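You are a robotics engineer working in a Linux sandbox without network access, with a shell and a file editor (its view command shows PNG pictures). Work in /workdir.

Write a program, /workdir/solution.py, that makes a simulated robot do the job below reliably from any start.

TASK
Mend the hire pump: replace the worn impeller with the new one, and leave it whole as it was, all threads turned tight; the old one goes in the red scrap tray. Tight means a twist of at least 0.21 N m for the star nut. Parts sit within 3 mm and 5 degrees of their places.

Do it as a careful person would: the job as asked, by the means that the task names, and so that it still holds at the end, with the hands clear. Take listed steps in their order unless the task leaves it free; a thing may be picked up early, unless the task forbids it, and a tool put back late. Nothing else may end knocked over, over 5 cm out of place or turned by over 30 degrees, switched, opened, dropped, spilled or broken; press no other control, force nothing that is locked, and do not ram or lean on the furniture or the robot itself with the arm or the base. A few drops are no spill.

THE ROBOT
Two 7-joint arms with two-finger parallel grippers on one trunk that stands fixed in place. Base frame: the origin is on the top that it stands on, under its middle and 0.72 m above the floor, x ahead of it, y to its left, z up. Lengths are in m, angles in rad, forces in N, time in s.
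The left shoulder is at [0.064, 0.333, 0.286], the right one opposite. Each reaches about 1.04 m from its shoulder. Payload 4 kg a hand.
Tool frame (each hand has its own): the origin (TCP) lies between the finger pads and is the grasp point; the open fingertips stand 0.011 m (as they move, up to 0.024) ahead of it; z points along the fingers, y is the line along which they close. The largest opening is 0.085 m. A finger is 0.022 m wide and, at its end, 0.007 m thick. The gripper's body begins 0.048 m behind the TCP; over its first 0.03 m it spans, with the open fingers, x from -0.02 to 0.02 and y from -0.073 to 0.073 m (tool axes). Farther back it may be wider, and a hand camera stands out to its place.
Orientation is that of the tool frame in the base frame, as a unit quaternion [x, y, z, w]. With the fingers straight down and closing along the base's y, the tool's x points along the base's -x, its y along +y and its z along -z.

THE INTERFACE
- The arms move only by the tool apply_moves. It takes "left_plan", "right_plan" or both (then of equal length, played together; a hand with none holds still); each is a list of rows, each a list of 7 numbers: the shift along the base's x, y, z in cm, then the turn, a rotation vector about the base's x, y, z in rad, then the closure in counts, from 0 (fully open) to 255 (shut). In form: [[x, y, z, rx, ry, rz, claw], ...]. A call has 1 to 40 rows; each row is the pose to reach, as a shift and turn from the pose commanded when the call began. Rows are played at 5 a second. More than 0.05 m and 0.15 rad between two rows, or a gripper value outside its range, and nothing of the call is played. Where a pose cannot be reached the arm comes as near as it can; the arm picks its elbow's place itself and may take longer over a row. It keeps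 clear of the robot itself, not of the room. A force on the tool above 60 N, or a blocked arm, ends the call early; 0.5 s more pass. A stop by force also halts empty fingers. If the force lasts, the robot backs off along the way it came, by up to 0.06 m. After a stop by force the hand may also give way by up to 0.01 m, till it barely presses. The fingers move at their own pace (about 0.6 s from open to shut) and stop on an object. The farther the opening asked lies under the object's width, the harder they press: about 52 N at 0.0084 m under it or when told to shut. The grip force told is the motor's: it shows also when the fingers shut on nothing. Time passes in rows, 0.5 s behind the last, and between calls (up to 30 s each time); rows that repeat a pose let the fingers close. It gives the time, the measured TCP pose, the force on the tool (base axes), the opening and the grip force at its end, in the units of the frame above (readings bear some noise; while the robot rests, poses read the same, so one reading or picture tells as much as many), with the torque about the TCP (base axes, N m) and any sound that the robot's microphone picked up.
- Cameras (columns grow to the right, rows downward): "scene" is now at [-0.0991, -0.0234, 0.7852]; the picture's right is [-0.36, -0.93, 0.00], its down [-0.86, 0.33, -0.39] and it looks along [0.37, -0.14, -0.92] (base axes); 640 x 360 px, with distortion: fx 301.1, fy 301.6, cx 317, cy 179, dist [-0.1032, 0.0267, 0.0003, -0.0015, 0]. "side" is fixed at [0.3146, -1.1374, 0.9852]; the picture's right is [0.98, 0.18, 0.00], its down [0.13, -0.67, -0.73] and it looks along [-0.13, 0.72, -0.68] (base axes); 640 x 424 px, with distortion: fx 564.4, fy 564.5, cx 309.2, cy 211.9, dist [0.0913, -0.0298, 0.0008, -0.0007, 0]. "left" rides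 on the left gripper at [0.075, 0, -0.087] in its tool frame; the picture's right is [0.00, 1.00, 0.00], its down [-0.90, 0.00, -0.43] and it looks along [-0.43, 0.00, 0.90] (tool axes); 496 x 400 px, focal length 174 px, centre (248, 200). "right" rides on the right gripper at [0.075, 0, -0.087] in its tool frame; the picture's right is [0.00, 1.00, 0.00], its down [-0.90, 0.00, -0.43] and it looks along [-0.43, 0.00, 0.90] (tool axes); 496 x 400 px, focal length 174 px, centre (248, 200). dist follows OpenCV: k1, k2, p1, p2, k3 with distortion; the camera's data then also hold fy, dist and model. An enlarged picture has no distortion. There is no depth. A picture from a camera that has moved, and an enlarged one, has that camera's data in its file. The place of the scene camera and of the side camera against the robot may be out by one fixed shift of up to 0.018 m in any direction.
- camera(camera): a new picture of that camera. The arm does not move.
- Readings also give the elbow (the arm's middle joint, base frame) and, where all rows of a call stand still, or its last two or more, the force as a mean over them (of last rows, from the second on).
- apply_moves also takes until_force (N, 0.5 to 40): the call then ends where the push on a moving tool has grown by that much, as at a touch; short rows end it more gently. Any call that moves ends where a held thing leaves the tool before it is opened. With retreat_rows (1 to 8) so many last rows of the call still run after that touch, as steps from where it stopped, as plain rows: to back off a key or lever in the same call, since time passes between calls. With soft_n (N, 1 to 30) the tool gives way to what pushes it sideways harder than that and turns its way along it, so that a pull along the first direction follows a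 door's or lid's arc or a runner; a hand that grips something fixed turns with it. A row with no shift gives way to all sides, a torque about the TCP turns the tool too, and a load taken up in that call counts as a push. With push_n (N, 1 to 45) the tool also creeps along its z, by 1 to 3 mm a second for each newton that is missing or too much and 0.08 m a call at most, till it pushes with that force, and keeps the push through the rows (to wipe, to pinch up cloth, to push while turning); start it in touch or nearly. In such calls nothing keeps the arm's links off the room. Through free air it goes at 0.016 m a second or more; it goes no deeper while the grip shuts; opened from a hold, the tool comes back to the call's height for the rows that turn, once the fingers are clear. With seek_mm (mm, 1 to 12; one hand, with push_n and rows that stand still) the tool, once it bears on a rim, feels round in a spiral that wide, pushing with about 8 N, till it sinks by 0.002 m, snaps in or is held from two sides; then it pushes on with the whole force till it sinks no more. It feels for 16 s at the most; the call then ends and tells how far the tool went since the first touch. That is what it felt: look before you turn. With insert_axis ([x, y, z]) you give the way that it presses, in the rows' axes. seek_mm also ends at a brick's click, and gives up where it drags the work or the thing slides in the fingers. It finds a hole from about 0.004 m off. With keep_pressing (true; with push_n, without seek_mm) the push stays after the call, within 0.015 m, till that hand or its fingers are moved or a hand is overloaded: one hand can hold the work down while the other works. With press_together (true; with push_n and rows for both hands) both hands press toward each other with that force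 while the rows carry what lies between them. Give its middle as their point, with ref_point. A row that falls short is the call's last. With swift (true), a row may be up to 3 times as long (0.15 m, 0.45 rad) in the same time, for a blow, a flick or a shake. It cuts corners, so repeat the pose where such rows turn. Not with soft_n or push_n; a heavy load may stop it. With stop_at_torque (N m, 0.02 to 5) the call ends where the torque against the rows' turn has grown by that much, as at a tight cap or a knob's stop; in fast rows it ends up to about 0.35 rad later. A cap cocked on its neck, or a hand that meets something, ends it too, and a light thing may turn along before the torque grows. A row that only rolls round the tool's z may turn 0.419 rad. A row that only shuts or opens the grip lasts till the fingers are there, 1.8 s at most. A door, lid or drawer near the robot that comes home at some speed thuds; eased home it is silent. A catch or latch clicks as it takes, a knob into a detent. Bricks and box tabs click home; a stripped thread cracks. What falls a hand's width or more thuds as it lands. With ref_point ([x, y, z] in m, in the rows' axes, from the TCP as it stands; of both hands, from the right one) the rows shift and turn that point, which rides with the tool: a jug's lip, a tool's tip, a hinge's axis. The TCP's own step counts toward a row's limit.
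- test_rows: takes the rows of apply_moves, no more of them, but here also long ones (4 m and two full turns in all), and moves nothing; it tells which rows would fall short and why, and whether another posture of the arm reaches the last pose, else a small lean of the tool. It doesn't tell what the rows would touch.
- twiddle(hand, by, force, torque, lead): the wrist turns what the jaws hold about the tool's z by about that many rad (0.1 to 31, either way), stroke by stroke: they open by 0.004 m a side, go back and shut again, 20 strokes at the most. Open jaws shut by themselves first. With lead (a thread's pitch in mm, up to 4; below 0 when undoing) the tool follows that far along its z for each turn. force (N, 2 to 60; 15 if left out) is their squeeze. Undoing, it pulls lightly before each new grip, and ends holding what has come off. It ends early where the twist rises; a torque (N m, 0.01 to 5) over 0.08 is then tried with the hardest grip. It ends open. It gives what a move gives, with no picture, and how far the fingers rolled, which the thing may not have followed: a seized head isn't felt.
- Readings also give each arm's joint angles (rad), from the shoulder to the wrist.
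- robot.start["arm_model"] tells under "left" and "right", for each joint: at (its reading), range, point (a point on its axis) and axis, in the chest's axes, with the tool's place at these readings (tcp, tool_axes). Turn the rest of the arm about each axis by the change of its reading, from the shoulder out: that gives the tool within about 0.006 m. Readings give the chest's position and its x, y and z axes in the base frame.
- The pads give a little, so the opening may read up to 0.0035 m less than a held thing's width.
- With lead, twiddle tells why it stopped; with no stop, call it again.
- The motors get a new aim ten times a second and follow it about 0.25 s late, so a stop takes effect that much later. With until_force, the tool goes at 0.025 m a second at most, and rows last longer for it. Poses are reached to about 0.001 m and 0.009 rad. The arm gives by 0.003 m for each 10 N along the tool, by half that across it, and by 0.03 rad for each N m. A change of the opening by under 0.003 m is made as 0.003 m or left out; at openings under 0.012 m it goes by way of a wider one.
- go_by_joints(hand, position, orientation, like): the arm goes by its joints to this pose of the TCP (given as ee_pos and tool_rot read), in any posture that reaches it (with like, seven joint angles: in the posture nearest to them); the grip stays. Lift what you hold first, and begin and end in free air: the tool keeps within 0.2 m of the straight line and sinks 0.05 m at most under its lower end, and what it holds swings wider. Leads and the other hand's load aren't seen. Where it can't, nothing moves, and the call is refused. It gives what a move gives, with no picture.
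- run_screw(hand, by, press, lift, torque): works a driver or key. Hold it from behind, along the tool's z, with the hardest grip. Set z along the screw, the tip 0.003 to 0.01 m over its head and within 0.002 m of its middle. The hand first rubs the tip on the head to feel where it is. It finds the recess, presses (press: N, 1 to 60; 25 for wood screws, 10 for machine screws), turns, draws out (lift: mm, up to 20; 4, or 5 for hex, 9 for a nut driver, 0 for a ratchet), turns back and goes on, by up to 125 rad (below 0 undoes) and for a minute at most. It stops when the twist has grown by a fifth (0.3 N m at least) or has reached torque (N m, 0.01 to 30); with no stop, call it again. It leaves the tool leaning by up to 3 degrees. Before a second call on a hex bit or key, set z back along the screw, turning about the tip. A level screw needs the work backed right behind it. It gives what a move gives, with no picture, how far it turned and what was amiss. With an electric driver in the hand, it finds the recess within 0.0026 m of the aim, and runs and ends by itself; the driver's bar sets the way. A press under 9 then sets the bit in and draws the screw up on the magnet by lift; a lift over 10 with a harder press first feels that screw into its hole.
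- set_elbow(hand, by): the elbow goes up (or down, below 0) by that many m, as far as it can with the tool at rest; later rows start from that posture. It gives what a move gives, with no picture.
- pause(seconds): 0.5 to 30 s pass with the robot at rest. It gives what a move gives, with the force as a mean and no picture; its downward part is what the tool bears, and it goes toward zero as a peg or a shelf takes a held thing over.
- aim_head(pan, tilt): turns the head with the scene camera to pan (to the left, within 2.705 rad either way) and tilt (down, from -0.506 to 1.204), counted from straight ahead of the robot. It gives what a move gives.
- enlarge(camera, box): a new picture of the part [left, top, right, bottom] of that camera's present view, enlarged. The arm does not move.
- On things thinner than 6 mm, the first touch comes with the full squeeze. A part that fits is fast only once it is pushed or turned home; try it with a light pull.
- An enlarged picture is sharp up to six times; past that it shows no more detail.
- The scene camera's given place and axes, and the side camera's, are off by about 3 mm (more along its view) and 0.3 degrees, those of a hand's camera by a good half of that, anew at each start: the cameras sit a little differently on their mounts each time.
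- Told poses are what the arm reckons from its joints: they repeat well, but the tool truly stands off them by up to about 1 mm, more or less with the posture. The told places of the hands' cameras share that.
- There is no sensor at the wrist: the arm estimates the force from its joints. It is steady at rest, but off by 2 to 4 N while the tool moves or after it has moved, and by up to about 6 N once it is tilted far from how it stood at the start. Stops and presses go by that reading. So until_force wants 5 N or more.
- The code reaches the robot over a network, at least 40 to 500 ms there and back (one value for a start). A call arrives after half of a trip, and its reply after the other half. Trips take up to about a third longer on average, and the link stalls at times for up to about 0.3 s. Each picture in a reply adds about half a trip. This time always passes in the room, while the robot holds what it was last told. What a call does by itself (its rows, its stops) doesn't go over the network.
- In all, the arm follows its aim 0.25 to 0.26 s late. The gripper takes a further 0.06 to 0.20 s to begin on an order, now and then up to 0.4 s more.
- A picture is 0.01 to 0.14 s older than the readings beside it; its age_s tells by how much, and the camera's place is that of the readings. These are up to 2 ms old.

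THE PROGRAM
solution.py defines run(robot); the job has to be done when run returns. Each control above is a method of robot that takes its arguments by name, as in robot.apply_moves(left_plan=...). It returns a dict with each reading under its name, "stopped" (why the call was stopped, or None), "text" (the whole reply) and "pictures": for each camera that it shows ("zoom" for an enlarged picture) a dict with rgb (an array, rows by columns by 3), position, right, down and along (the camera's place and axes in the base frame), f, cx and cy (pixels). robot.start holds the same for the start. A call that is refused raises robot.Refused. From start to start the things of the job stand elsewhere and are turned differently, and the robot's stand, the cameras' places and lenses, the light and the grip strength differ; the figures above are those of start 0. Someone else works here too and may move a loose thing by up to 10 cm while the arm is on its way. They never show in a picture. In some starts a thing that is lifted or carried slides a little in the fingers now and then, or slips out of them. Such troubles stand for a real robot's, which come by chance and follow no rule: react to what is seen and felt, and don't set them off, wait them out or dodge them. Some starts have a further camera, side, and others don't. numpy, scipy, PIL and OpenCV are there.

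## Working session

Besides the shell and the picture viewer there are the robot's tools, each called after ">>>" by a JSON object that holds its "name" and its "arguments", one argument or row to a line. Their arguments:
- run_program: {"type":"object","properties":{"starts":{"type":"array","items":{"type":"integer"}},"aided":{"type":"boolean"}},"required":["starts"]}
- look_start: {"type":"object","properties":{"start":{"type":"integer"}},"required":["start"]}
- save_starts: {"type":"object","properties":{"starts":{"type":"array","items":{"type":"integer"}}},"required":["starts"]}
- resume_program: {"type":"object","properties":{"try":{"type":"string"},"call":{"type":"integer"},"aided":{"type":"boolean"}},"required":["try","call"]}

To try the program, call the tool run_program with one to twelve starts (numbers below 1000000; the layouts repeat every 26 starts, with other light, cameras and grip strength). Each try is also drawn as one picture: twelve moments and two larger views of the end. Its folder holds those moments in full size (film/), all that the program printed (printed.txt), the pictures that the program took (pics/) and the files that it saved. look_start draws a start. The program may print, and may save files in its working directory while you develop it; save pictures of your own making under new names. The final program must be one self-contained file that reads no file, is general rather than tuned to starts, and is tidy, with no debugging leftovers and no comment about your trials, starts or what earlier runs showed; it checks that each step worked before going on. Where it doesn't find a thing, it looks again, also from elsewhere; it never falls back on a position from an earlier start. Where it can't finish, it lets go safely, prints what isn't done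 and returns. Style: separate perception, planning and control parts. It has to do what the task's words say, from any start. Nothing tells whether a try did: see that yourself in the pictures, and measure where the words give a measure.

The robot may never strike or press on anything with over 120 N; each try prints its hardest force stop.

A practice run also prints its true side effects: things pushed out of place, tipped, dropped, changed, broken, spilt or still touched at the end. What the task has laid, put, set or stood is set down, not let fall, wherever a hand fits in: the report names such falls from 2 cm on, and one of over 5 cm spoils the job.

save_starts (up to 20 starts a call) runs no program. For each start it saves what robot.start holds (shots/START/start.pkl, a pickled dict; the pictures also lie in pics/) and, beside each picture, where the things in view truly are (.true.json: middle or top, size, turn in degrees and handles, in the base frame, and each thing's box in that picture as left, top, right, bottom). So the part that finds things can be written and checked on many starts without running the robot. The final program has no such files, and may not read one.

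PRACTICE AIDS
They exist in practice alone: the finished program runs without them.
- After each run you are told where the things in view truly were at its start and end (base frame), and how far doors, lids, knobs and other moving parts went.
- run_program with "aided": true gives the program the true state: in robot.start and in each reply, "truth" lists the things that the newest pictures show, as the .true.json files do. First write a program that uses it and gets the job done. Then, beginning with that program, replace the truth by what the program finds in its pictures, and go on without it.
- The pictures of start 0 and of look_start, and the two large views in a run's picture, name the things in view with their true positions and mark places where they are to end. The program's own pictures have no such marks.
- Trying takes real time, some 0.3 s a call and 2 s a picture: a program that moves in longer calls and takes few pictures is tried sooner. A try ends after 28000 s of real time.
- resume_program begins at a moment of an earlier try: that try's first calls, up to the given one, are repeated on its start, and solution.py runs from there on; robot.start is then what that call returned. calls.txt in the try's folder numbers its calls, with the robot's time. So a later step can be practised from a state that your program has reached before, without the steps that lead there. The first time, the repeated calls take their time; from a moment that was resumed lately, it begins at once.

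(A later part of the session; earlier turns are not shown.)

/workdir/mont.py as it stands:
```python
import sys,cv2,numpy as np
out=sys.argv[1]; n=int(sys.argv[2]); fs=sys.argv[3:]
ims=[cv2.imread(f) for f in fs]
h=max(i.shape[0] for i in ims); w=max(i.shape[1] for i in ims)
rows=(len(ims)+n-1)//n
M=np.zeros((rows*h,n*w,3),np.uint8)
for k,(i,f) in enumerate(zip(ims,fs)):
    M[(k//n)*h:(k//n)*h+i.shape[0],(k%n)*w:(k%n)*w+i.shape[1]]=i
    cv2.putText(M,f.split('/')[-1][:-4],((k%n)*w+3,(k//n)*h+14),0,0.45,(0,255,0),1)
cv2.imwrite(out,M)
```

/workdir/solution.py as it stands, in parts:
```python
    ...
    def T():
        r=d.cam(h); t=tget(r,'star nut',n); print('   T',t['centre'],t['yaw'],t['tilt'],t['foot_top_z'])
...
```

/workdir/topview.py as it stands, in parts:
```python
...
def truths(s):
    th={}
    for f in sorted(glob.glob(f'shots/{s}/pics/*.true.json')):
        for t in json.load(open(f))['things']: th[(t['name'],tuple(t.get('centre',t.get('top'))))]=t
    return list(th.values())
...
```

View /workdir/pics/m.png

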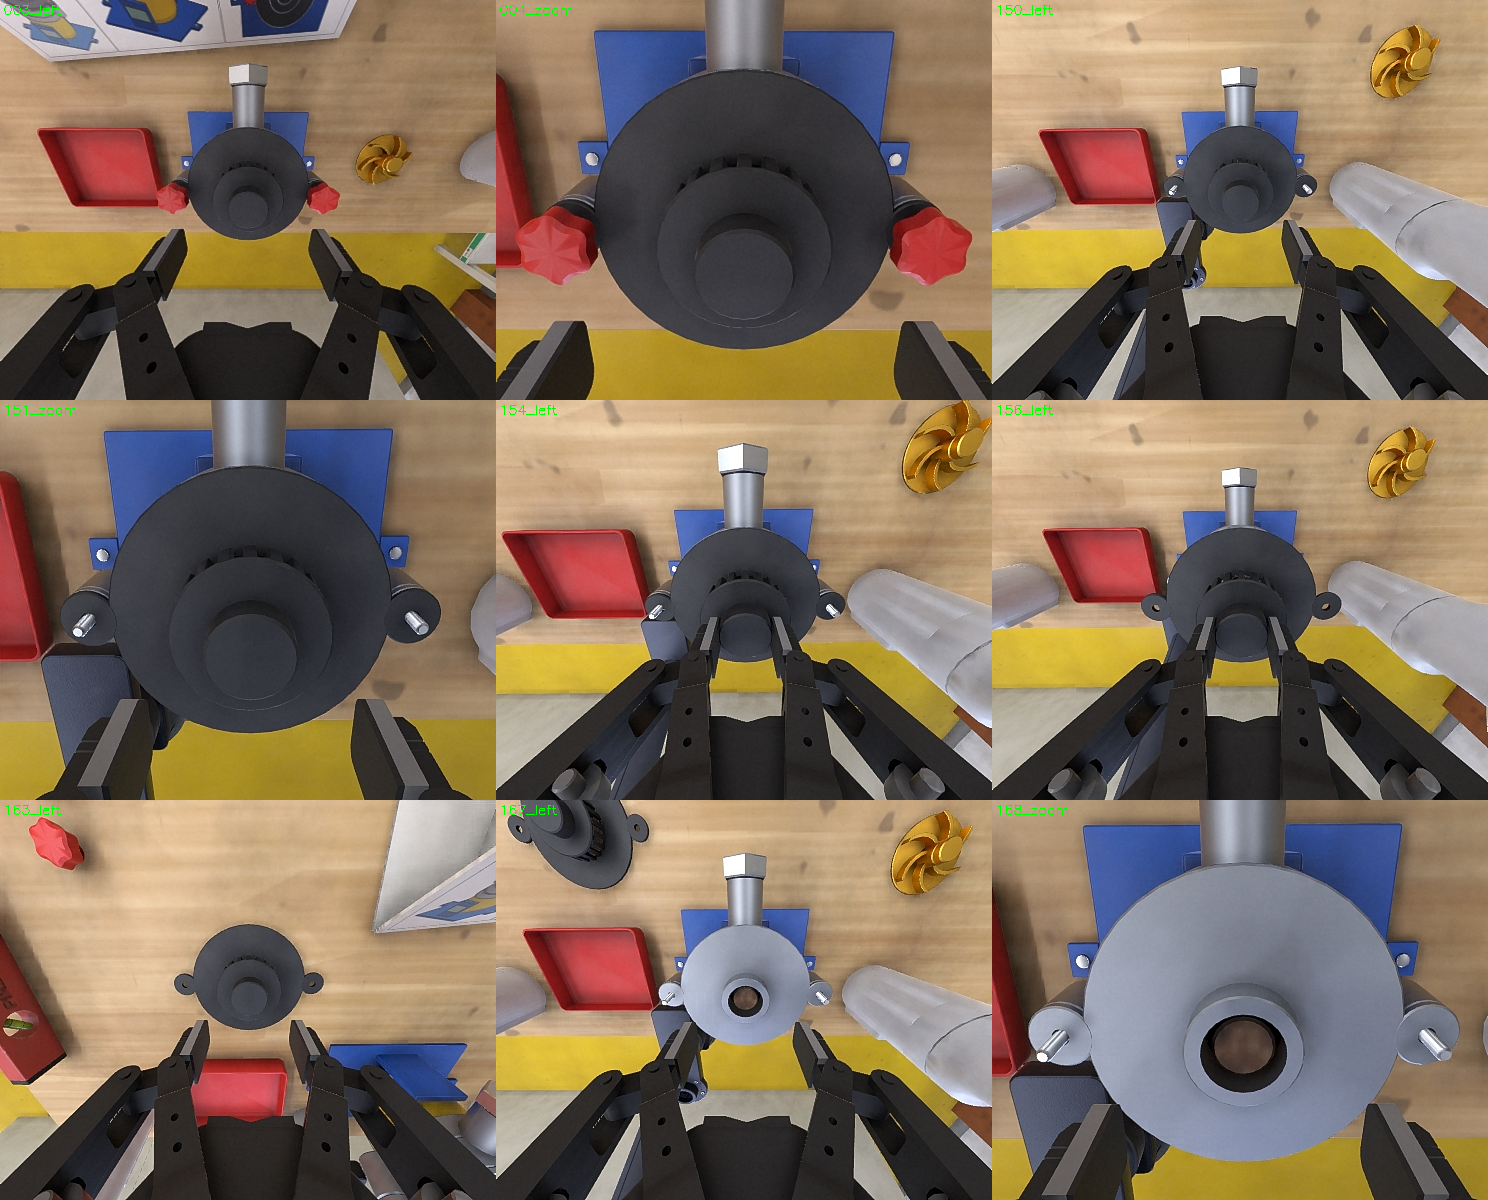

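View /workdir/pics/m2.png

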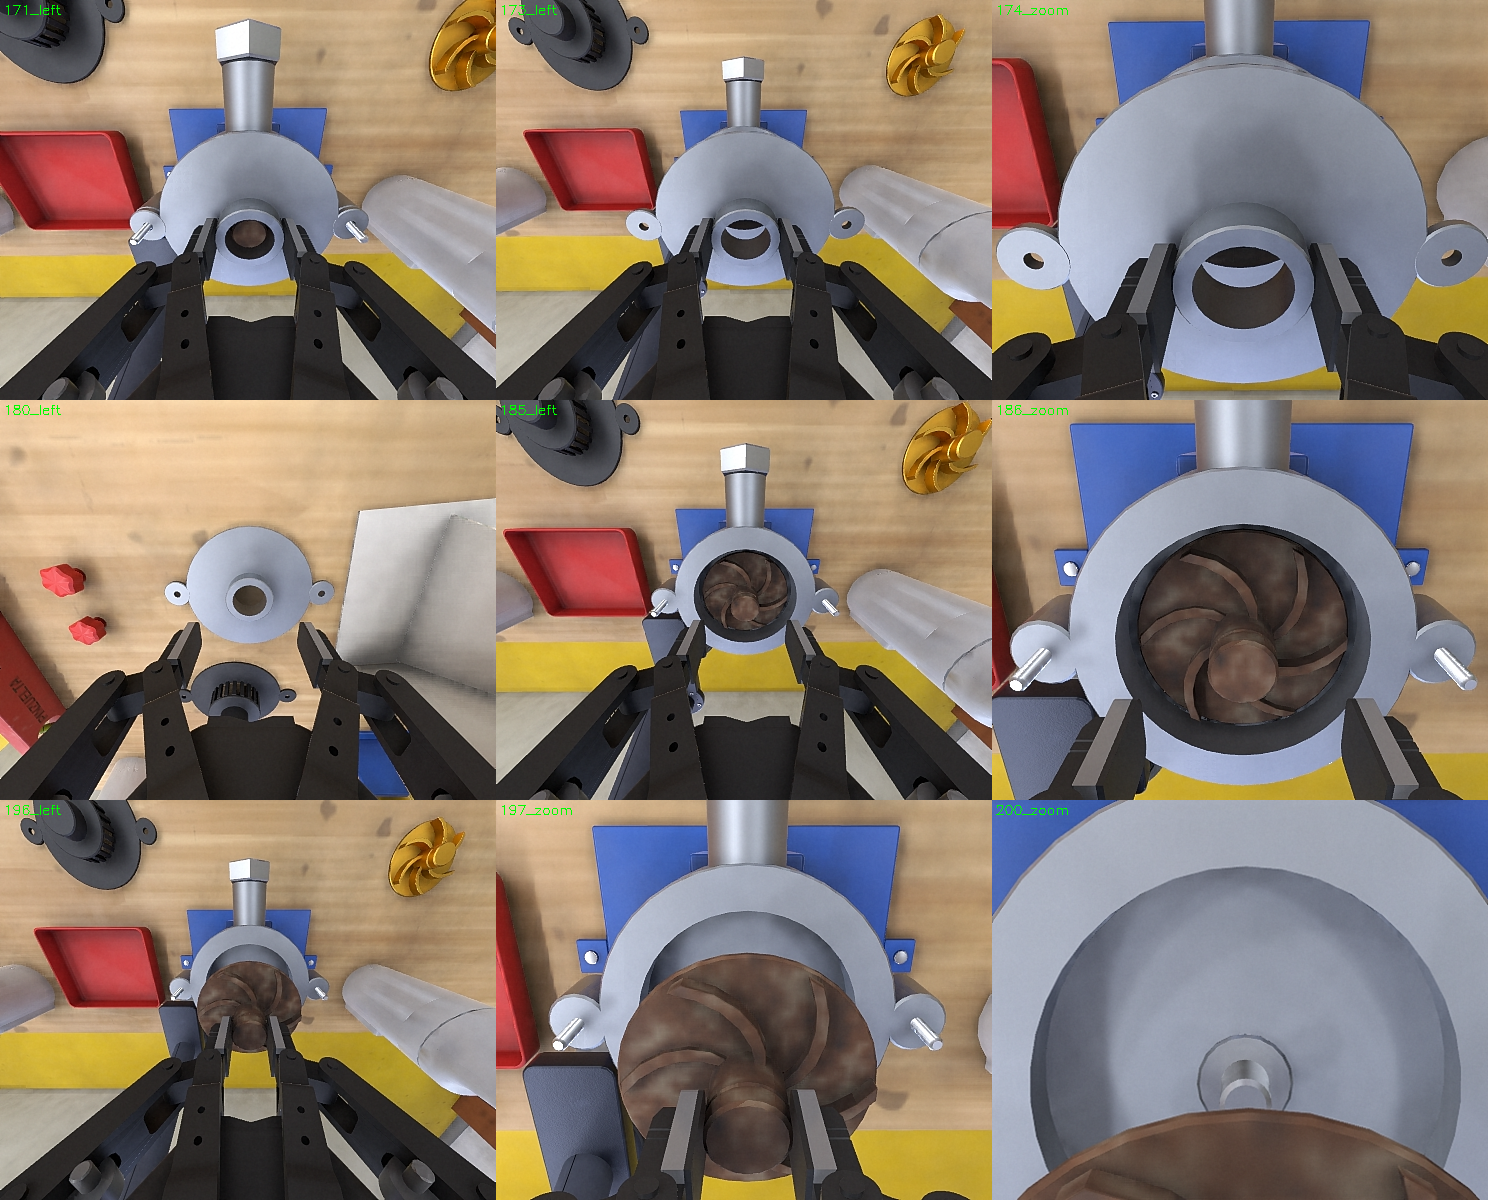

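```bash
cd /workdir; cat runs/005_start3/pics/004_zoom.json; echo; cat runs/006_start3/pics/004_left.json; echo; python3 mont.py pics/m.png 3 runs/006_start3/pics/{005,009,013,017}_zoom.png runs/007_start3/pics/{060_left,061_zoom}.png runs/009_start9/pics/{076,146}_zoom.png runs/012_start9/pics/189_zoom.png runs/012_start9/pics/191_zoom.png runs/010_start9/pics/{190,201}_zoom.png; cat runs/006_start3/printed.txt | cut -c1-220 | head -60
```

```text
{"position": [0.3283, -0.0255, 0.3261], "right": [-0.7096, 0.7046, 0.0033], "down": [0.6372, 0.6395, 0.4303], "along": [0.3011, 0.3074, -0.9027], "f": 432.1, "cx": 248.0, "cy": 249.6, "age_s": 0.027}
{"position": [0.3802, 0.0297, 0.2585], "right": [-0.7065, -0.7077, -0.002], "down": [-0.6381, 0.6358, 0.4342], "along": [-0.306, 0.3081, -0.9008], "f": 174.2, "cx": 248.0, "cy": 200.0, "age_s": 0.021}
go t=4.0 p [0.3263 0.0831 0.2492] yaw 135.0 z [0.0034 0.0029] F [-2.1, -0.5, 1.3] M [0.14, -0.27, -0.14] w 0.0465 0.0 q [0.644, 0.201, -0.124, 1.833, 0.031, 1.112, 0.005] stop None ["left joints allow a turn about the to
go t=5.3 p [0.328  0.0832 0.172 ] yaw 135.0 z [-0.0003  0.0045] F [-2.0, -0.2, 1.3] M [0.03, -0.18, -0.08] w 0.0465 0.1 q [0.646, 0.312, -0.124, 1.972, 0.052, 0.862, -0.012] stop None ["left joints allow a turn about the
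tw t=34.9 p [0.3273 0.0833 0.1737] yaw -45.3 z [-0.0005 -0.0063] F [0.8, -2.1, 0.0] M [0.29, 0.1, -0.15] w 0.045 0.1 q [1.599, 0.508, 1.216, 2.007, -0.572, 1.021, -2.456] stop None ['fingers rolled: -6.283', 'strokes: 3'
   T star nut [0.437, -0.027, 0.155] [0.03, 0.03, 0.024] yaw 135.0 tilt 0 [0.143, 0.167]
   T star nut [0.327, 0.083, 0.156] [0.03, 0.03, 0.024] yaw 134.0 tilt 0 [0.144, 0.168]
tw t=72.7 p [0.3268 0.0835 0.1755] yaw -46.0 z [ 0.0092 -0.0039] F [-1.5, 0.3, 0.4] M [-0.13, -0.21, -0.06] w 0.045 0.1 q [1.606, 0.492, 1.204, 2.011, -0.55, 1.005, -2.471] stop None ['fingers rolled: -6.283', 'strokes: 
   T star nut [0.437, -0.027, 0.155] [0.03, 0.03, 0.024] yaw 135.0 tilt 0 [0.143, 0.167]
   T star nut [0.327, 0.083, 0.157] [0.03, 0.03, 0.024] yaw 134.0 tilt 0 [0.145, 0.169]
tw t=110.6 p [0.3269 0.0833 0.176 ] yaw -46.5 z [0.0116 0.0016] F [-0.4, -1.7, -0.4] M [0.22, -0.04, -0.07] w 0.045 0.0 q [1.607, 0.49, 1.199, 2.007, -0.538, 1.004, -2.475] stop None ['fingers rolled: -6.283', 'strokes: 
   T star nut [0.437, -0.027, 0.155] [0.03, 0.03, 0.024] yaw 135.0 tilt 0 [0.143, 0.167]
   T star nut [0.327, 0.083, 0.158] [0.03, 0.03, 0.024] yaw 133.0 tilt 0 [0.146, 0.17]
tw t=148.2 p [0.3263 0.0841 0.1776] yaw -47.0 z [0.0074 0.012 ] F [0.0, -1.5, -0.2] M [0.22, -0.01, -0.07] w 0.045 0.1 q [1.616, 0.497, 1.211, 2.0, -0.534, 1.019, -2.471] stop None ['fingers rolled: -6.283', 'strokes: 3'
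   T star nut [0.437, -0.027, 0.155] [0.03, 0.03, 0.024] yaw 135.0 tilt 0 [0.143, 0.167]
   T star nut [0.327, 0.083, 0.159] [0.03, 0.03, 0.024] yaw 133.0 tilt 0 [0.147, 0.171]
tw t=186.1 p [0.327  0.0832 0.1783] yaw -47.2 z [-0.0088  0.0148] F [-1.0, 0.3, -2.7] M [0.0, -0.2, -0.15] w 0.045 0.0 q [1.677, 0.644, 1.422, 1.986, -0.691, 1.162, -2.283] stop None ['fingers rolled: -6.283', 'strokes: 
   T star nut [0.437, -0.027, 0.155] [0.03, 0.03, 0.024] yaw 135.0 tilt 0 [0.143, 0.167]
   T star nut [0.327, 0.083, 0.16] [0.03, 0.03, 0.024] yaw 133.0 tilt 0 [0.148, 0.172]
tw t=224.3 p [0.3272 0.0835 0.1793] yaw -47.0 z [-0.0236  0.0059] F [-1.4, 0.0, -0.9] M [-0.1, -0.2, -0.04] w 0.045 0.1 q [1.592, 0.525, 1.232, 1.977, -0.571, 1.079, -2.421] stop None ['fingers rolled: -6.283', 'strokes:
   T star nut [0.437, -0.027, 0.155] [0.03, 0.03, 0.024] yaw 135.0 tilt 0 [0.143, 0.167]
   T star nut [0.327, 0.083, 0.161] [0.03, 0.03, 0.024] yaw 134.0 tilt 0 [0.149, 0.173]
```

View /workdir/pics/m.png

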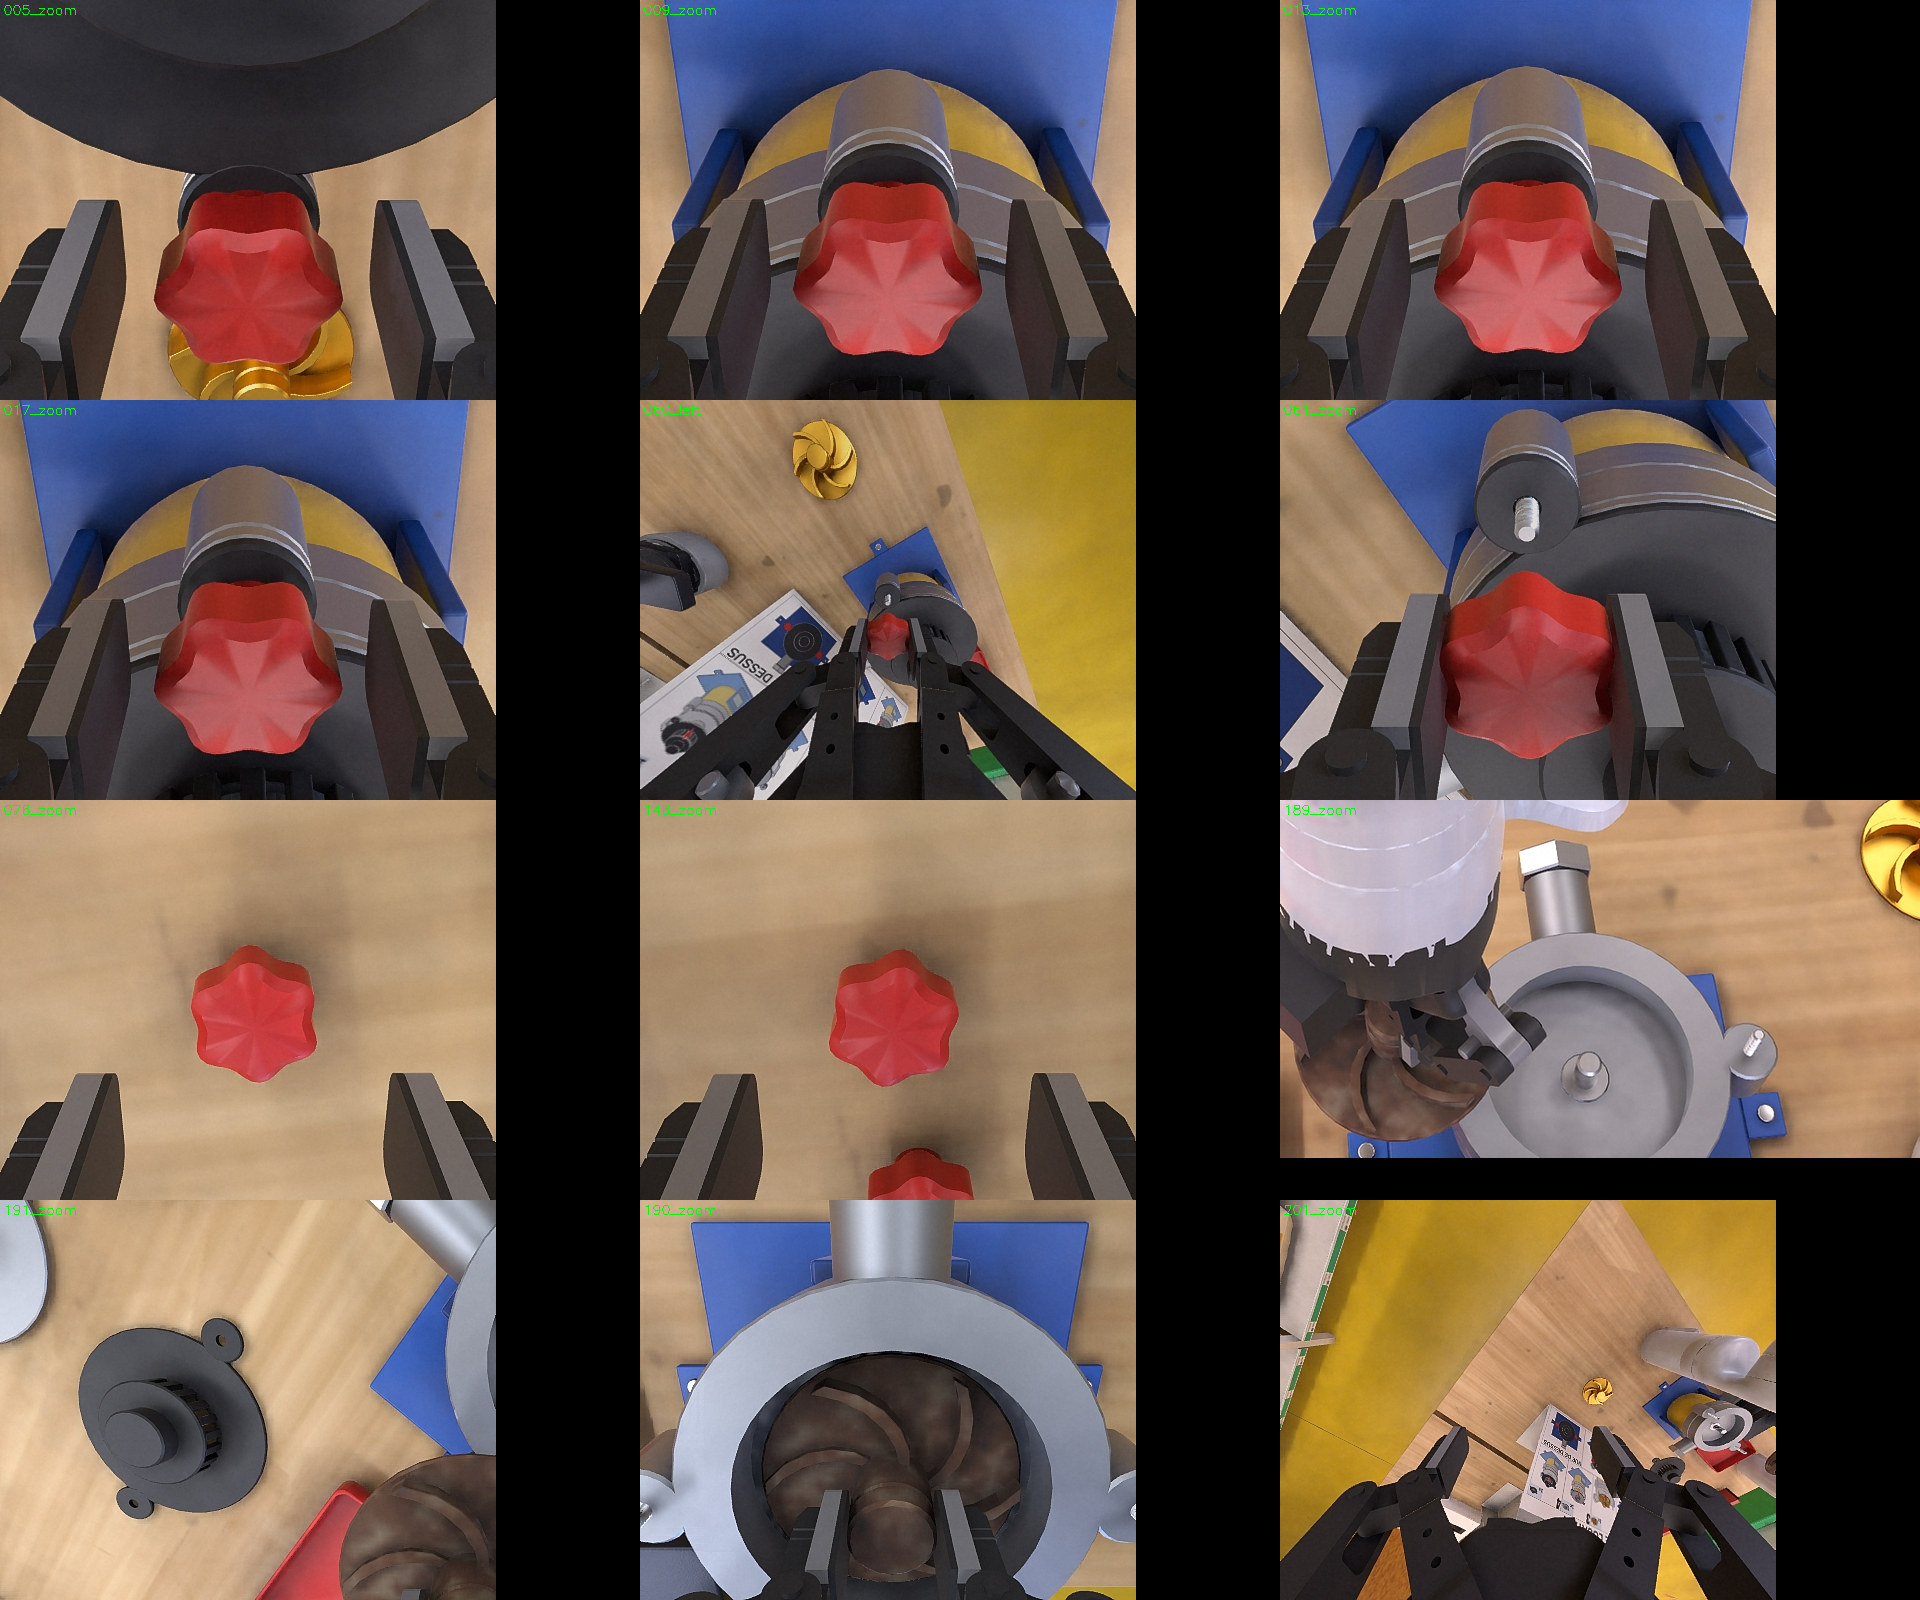

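```bash
cd /workdir; grep -h -i "fall short\|in reach" runs/*/printed.txt | cut -c1-700 | sort | uniq | head -20; grep -h -i "left the\|slip\|heard\|seek\|sank\|felt" runs/*/printed.txt | cut -c1-420 | sed 's/.*q \[[^]]*\]//' | sort | uniq | head -40
```

```text
every row is in reach
{'stopped': None, 'text': "left hand would fall short: row 1 (row 1: the arm would meet the robot's body; short by 0.112 m and 0.0 rad; no clear posture reaches the last pose from here)", 'left hand would fall short': "row 1 (row 1: the arm would meet the robot's body; short by 0.112 m and 0.0 rad; no clear posture reaches the last pose from here)", 'truth': [{'name': 'wear plate', 'centre': [0.382, 0.028, 0.146], 'size': [0.184, 0.136, 0.023], 'yaw': 135.0, 'tilt': 0, 'foot_top_z': [0.134, 0.157]}, {'name': 'strainer', 'centre': [0.382, 0.028, 0.163], 'size': [0.184, 0.136, 0.048], 'yaw': 135.0, 'tilt': 0, 'foot_top_z': [0.139, 0.187]}, {'name': 'new impeller', 'centre': [0.204, 0.199, 0.01
{'stopped': None, 'text': 'every row is in reach', 'every row is in reach': '', 'truth': [{'name': 'wear plate', 'centre': [0.382, 0.028, 0.146], 'size': [0.184, 0.136, 0.023], 'yaw': 135.0, 'tilt': 0, 'foot_top_z': [0.134, 0.157]}, {'name': 'strainer', 'centre': [0.382, 0.028, 0.163], 'size': [0.184, 0.136, 0.048], 'yaw': 135.0, 'tilt': 0, 'foot_top_z': [0.139, 0.187]}, {'name': 'new impeller', 'centre': [0.204, 0.199, 0.018], 'size': [0.09, 0.09, 0.036], 'yaw': 94.0, 'tilt': 0, 'foot_top_z': [0.0, 0.036]}, {'name': 'star nut', 'centre': [0.437, -0.027, 0.155], 'size': [0.03, 0.03, 0.024], 'yaw': 135.0, 'tilt': 0, 'foot_top_z': [0.143, 0.167]}, {'name': 'star nut', 'centre': [0.327, 0.083, 
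{'stopped': None, 'text': 'left hand would fall short: row 2 (row 2: joint 6, 7 at its end (1 is at the shoulder); short by 0.001 m and 0.227 rad; another posture of the arm reaches the last pose)', 'left hand would fall short': 'row 2 (row 2: joint 6, 7 at its end (1 is at the shoulder); short by 0.001 m and 0.227 rad; another posture of the arm reaches the last pose)', 'truth': [{'name': 'wear plate', 'centre': [0.382, 0.028, 0.146], 'size': [0.184, 0.136, 0.023], 'yaw': 135.0, 'tilt': 0, 'foot_top_z': [0.134, 0.157]}, {'name': 'strainer', 'centre': [0.382, 0.028, 0.163], 'size': [0.184, 0.136, 0.048], 'yaw': 135.0, 'tilt': 0, 'foot_top_z': [0.139, 0.187]}, {'name': 'new impeller', 'centre
  ['heard: pop'] r3
  ['heard: pop'] r4
  ['heard: snap'] r3
  ['the left tool went since the first touch: [-0.0001, 0.0019, -0.0013]'] r27
 stopped in row 2 (left hand): it sank and bears again, or is held from two sides; the comm ['the left tool went since the first touch: [-0.0004, -0.0018, -0.0086]'] r6
 stopped in row 3 (left hand): it sank and bears again, or is held from two sides; the comm ['the left tool went since the first touch: [0.0002, -0.0007, -0.0239]'] r16
 stopped in row 3 (left hand): it sank and bears again, or is held from two sides; the comm ['the left tool went since the first touch: [0.0029, -0.0003, -0.0231]'] r15
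```

```bash
cd /workdir; python3 - <<'E'
import pickle,numpy as np
from topview import truths
from scipy.spatial.transform import Rotation as Rot
np.set_printoptions(precision=4,suppress=True,linewidth=200)
for s in range(26):
    d=pickle.load(open(f'shots/{s}/start.pkl','rb')); T={t['name']:t for t in truths(s)}
    out=[]
    for h in('left',):
        p=d['pictures'][h]; m=d['arm_model'][h]
        Rt=np.array(m['tool_axes']).T; pt=np.array(d[h+'_ee_pos'])
        out+=[Rt.T@(p['position']-pt),Rt.T@p['along'],p['f'],p['rgb'].shape[:2]]
    sc=d['pictures']['scene']
    print(s,*out,sc['position'],sc['f'],d['head pan, tilt'],np.round(d['left_ee_pos'],2),np.round(d['right_ee_pos'],2))
E
```

```text
0 [ 0.0753 -0.0005 -0.087 ] [-0.429   0.0006  0.9033] 174.2 (400, 496) [-0.0991 -0.0234  0.7852] 301.1 [-0.367, 1.169] [ 0.46 -0.06  0.38] [ 0.4  -0.49  0.39]
1 [ 0.0752 -0.0009 -0.0868] [-0.4307  0.0006  0.9025] 174.2 (400, 496) [-0.1014 -0.0286  0.7851] 329.4 [-0.452, 1.169] [ 0.37 -0.05  0.46] [ 0.31 -0.44  0.39]
2 [ 0.0761 -0.0005 -0.0863] [-0.4297  0.0009  0.903 ] 174.2 (400, 496) [-0.0974 -0.016   0.7847] 242.1 [-0.251, 1.176] [ 0.46 -0.05  0.43] [ 0.31 -0.44  0.41]
3 [ 0.0757  0.0001 -0.0868] [-0.4296  0.0005  0.9029] 174.2 (400, 496) [-0.0886 -0.0115  0.7909] 304.4 [-0.159, 1.087] [0.34 0.17 0.44] [ 0.42 -0.19  0.38]
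4 [ 0.0746 -0.0001 -0.0865] [-0.4296  0.0009  0.9031] 174.2 (400, 496) [-0.1139 -0.0422  0.7832] 281.3 [-0.742, 1.201] [ 0.38 -0.02  0.46] [ 0.42 -0.54  0.39]
5 [ 0.0745 -0.     -0.0867] [-0.43    0.0005  0.9028] 174.2 (400, 496) [-0.1069 -0.0349  0.784 ] 270.2 [-0.581, 1.189] [ 0.46 -0.03  0.4 ] [ 0.25 -0.28  0.47]
6 [ 0.0755  0.0005 -0.0868] [-0.4318  0.0001  0.902 ] 174.2 (400, 496) [-0.0961 -0.0218  0.7869] 312.5 [-0.33, 1.143] [ 0.37 -0.06  0.44] [ 0.38 -0.44  0.45]
7 [ 0.0757  0.0001 -0.0867] [-0.429   0.0015  0.9033] 174.2 (400, 496) [-0.0823  0.0153  0.7972] 273.3 [0.194, 1.004] [0.34 0.16 0.41] [ 0.33 -0.18  0.47]
8 [ 0.0758  0.0004 -0.0869] [-0.4312  0.0003  0.9023] 174.2 (400, 496) [-0.0814 -0.004   0.7968] 255.5 [-0.052, 1.009] [0.36 0.11 0.41] [ 0.41 -0.21  0.37]
9 [ 0.0752 -0.0005 -0.0866] [-0.4303  0.0016  0.9027] 174.2 (400, 496) [-0.0816 -0.0072  0.7966] 247.8 [-0.091, 1.009] [ 0.46 -0.02  0.4 ] [ 0.31 -0.45  0.44]
10 [ 0.0743 -0.0006 -0.0869] [-0.4312  0.0006  0.9023] 174.2 (400, 496) [-0.0993  0.0143  0.7832] 335.9 [0.232, 1.201] [ 0.37 -0.04  0.45] [ 0.32 -0.44  0.46]
11 [ 0.0749 -0.0006 -0.0867] [-0.4309 -0.0001  0.9024] 174.2 (400, 496) [-0.084   0.0002  0.7941] 262.2 [0.002, 1.042] [0.33 0.17 0.47] [ 0.34 -0.15  0.42]
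12 [ 0.0759 -0.     -0.0869] [-0.4315  0.0003  0.9021] 174.2 (400, 496) [-0.1002  0.0111  0.7821] 303.7 [0.183, 1.218] [0.34 0.16 0.46] [ 0.4  -0.22  0.38]
13 [ 0.0756  0.0005 -0.0867] [-0.4313 -0.0003  0.9022] 174.2 (400, 496) [-0.0808  0.004   0.7974] 255.0 [0.051, 1.0] [0.44 0.14 0.34] [ 0.35 -0.14  0.39]
14 [ 0.0746  0.0006 -0.0868] [-0.4304  0.001   0.9027] 174.2 (400, 496) [-0.0819  0.0017  0.7961] 257.0 [0.023, 1.018] [0.44 0.13 0.34] [ 0.41 -0.21  0.37]
15 [ 0.0757  0.     -0.0866] [-0.4306  0.001   0.9026] 174.2 (400, 496) [-0.0985 -0.0192  0.7846] 257.1 [-0.302, 1.178] [ 0.46 -0.    0.42] [ 0.42 -0.46  0.37]
16 [ 0.0761  0.0004 -0.0866] [-0.4293  0.0009  0.9032] 174.2 (400, 496) [-0.0836  0.014   0.7958] 269.7 [0.182, 1.021] [0.34 0.17 0.45] [ 0.33 -0.19  0.42]
17 [ 0.076  -0.0002 -0.0867] [-0.4303  0.001   0.9027] 174.2 (400, 496) [-0.0856 -0.004   0.7927] 257.0 [-0.054, 1.061] [0.35 0.13 0.38] [ 0.36 -0.12  0.42]
18 [ 0.0746 -0.0007 -0.0864] [-0.4293 -0.0008  0.9032] 174.2 (400, 496) [-0.1034 -0.0217  0.782 ] 257.5 [-0.367, 1.22] [ 0.46 -0.06  0.38] [ 0.36 -0.48  0.41]
19 [ 0.0756 -0.0007 -0.0865] [-0.4298  0.0012  0.903 ] 174.2 (400, 496) [-0.082  -0.0077  0.7964] 307.2 [-0.099, 1.014] [0.34 0.17 0.45] [ 0.36 -0.12  0.41]
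20 [ 0.0745  0.0003 -0.0869] [-0.4305  0.0005  0.9025] 174.2 (400, 496) [-0.0871  0.0106  0.7921] 252.0 [0.145, 1.07] [0.35 0.13 0.39] [ 0.34 -0.17  0.45]
21 [ 0.0754  0.0003 -0.0867] [-0.431   0.0007  0.9023] 174.2 (400, 496) [-0.0844  0.011   0.7945] 270.8 [0.145, 1.037] [0.36 0.12 0.42] [ 0.33 -0.17  0.45]
22 [ 0.0754 -0.0004 -0.0864] [-0.4301 -0.0012  0.9028] 174.2 (400, 496) [-0.0848 -0.0035  0.7933] 283.9 [-0.045, 1.052] [0.36 0.11 0.39] [ 0.33 -0.17  0.43]
23 [ 0.0745 -0.0004 -0.0865] [-0.4306 -0.0006  0.9025] 174.2 (400, 496) [-0.1057 -0.0309  0.7832] 309.4 [-0.515, 1.201] [ 0.46 -0.05  0.37] [ 0.36 -0.5   0.42]
24 [ 0.0759  0.0002 -0.0866] [-0.43   -0.0003  0.9028] 174.2 (400, 496) [-0.0864  0.0202  0.7945] 334.0 [0.269, 1.038] [0.33 0.18 0.47] [ 0.33 -0.17  0.41]
25 [ 0.0754 -0.0008 -0.0867] [-0.4312  0.0001  0.9022] 174.2 (400, 496) [-0.0836  0.0036  0.7946] 326.4 [0.047, 1.037] [0.37 0.09 0.39] [ 0.32 -0.19  0.46]
```

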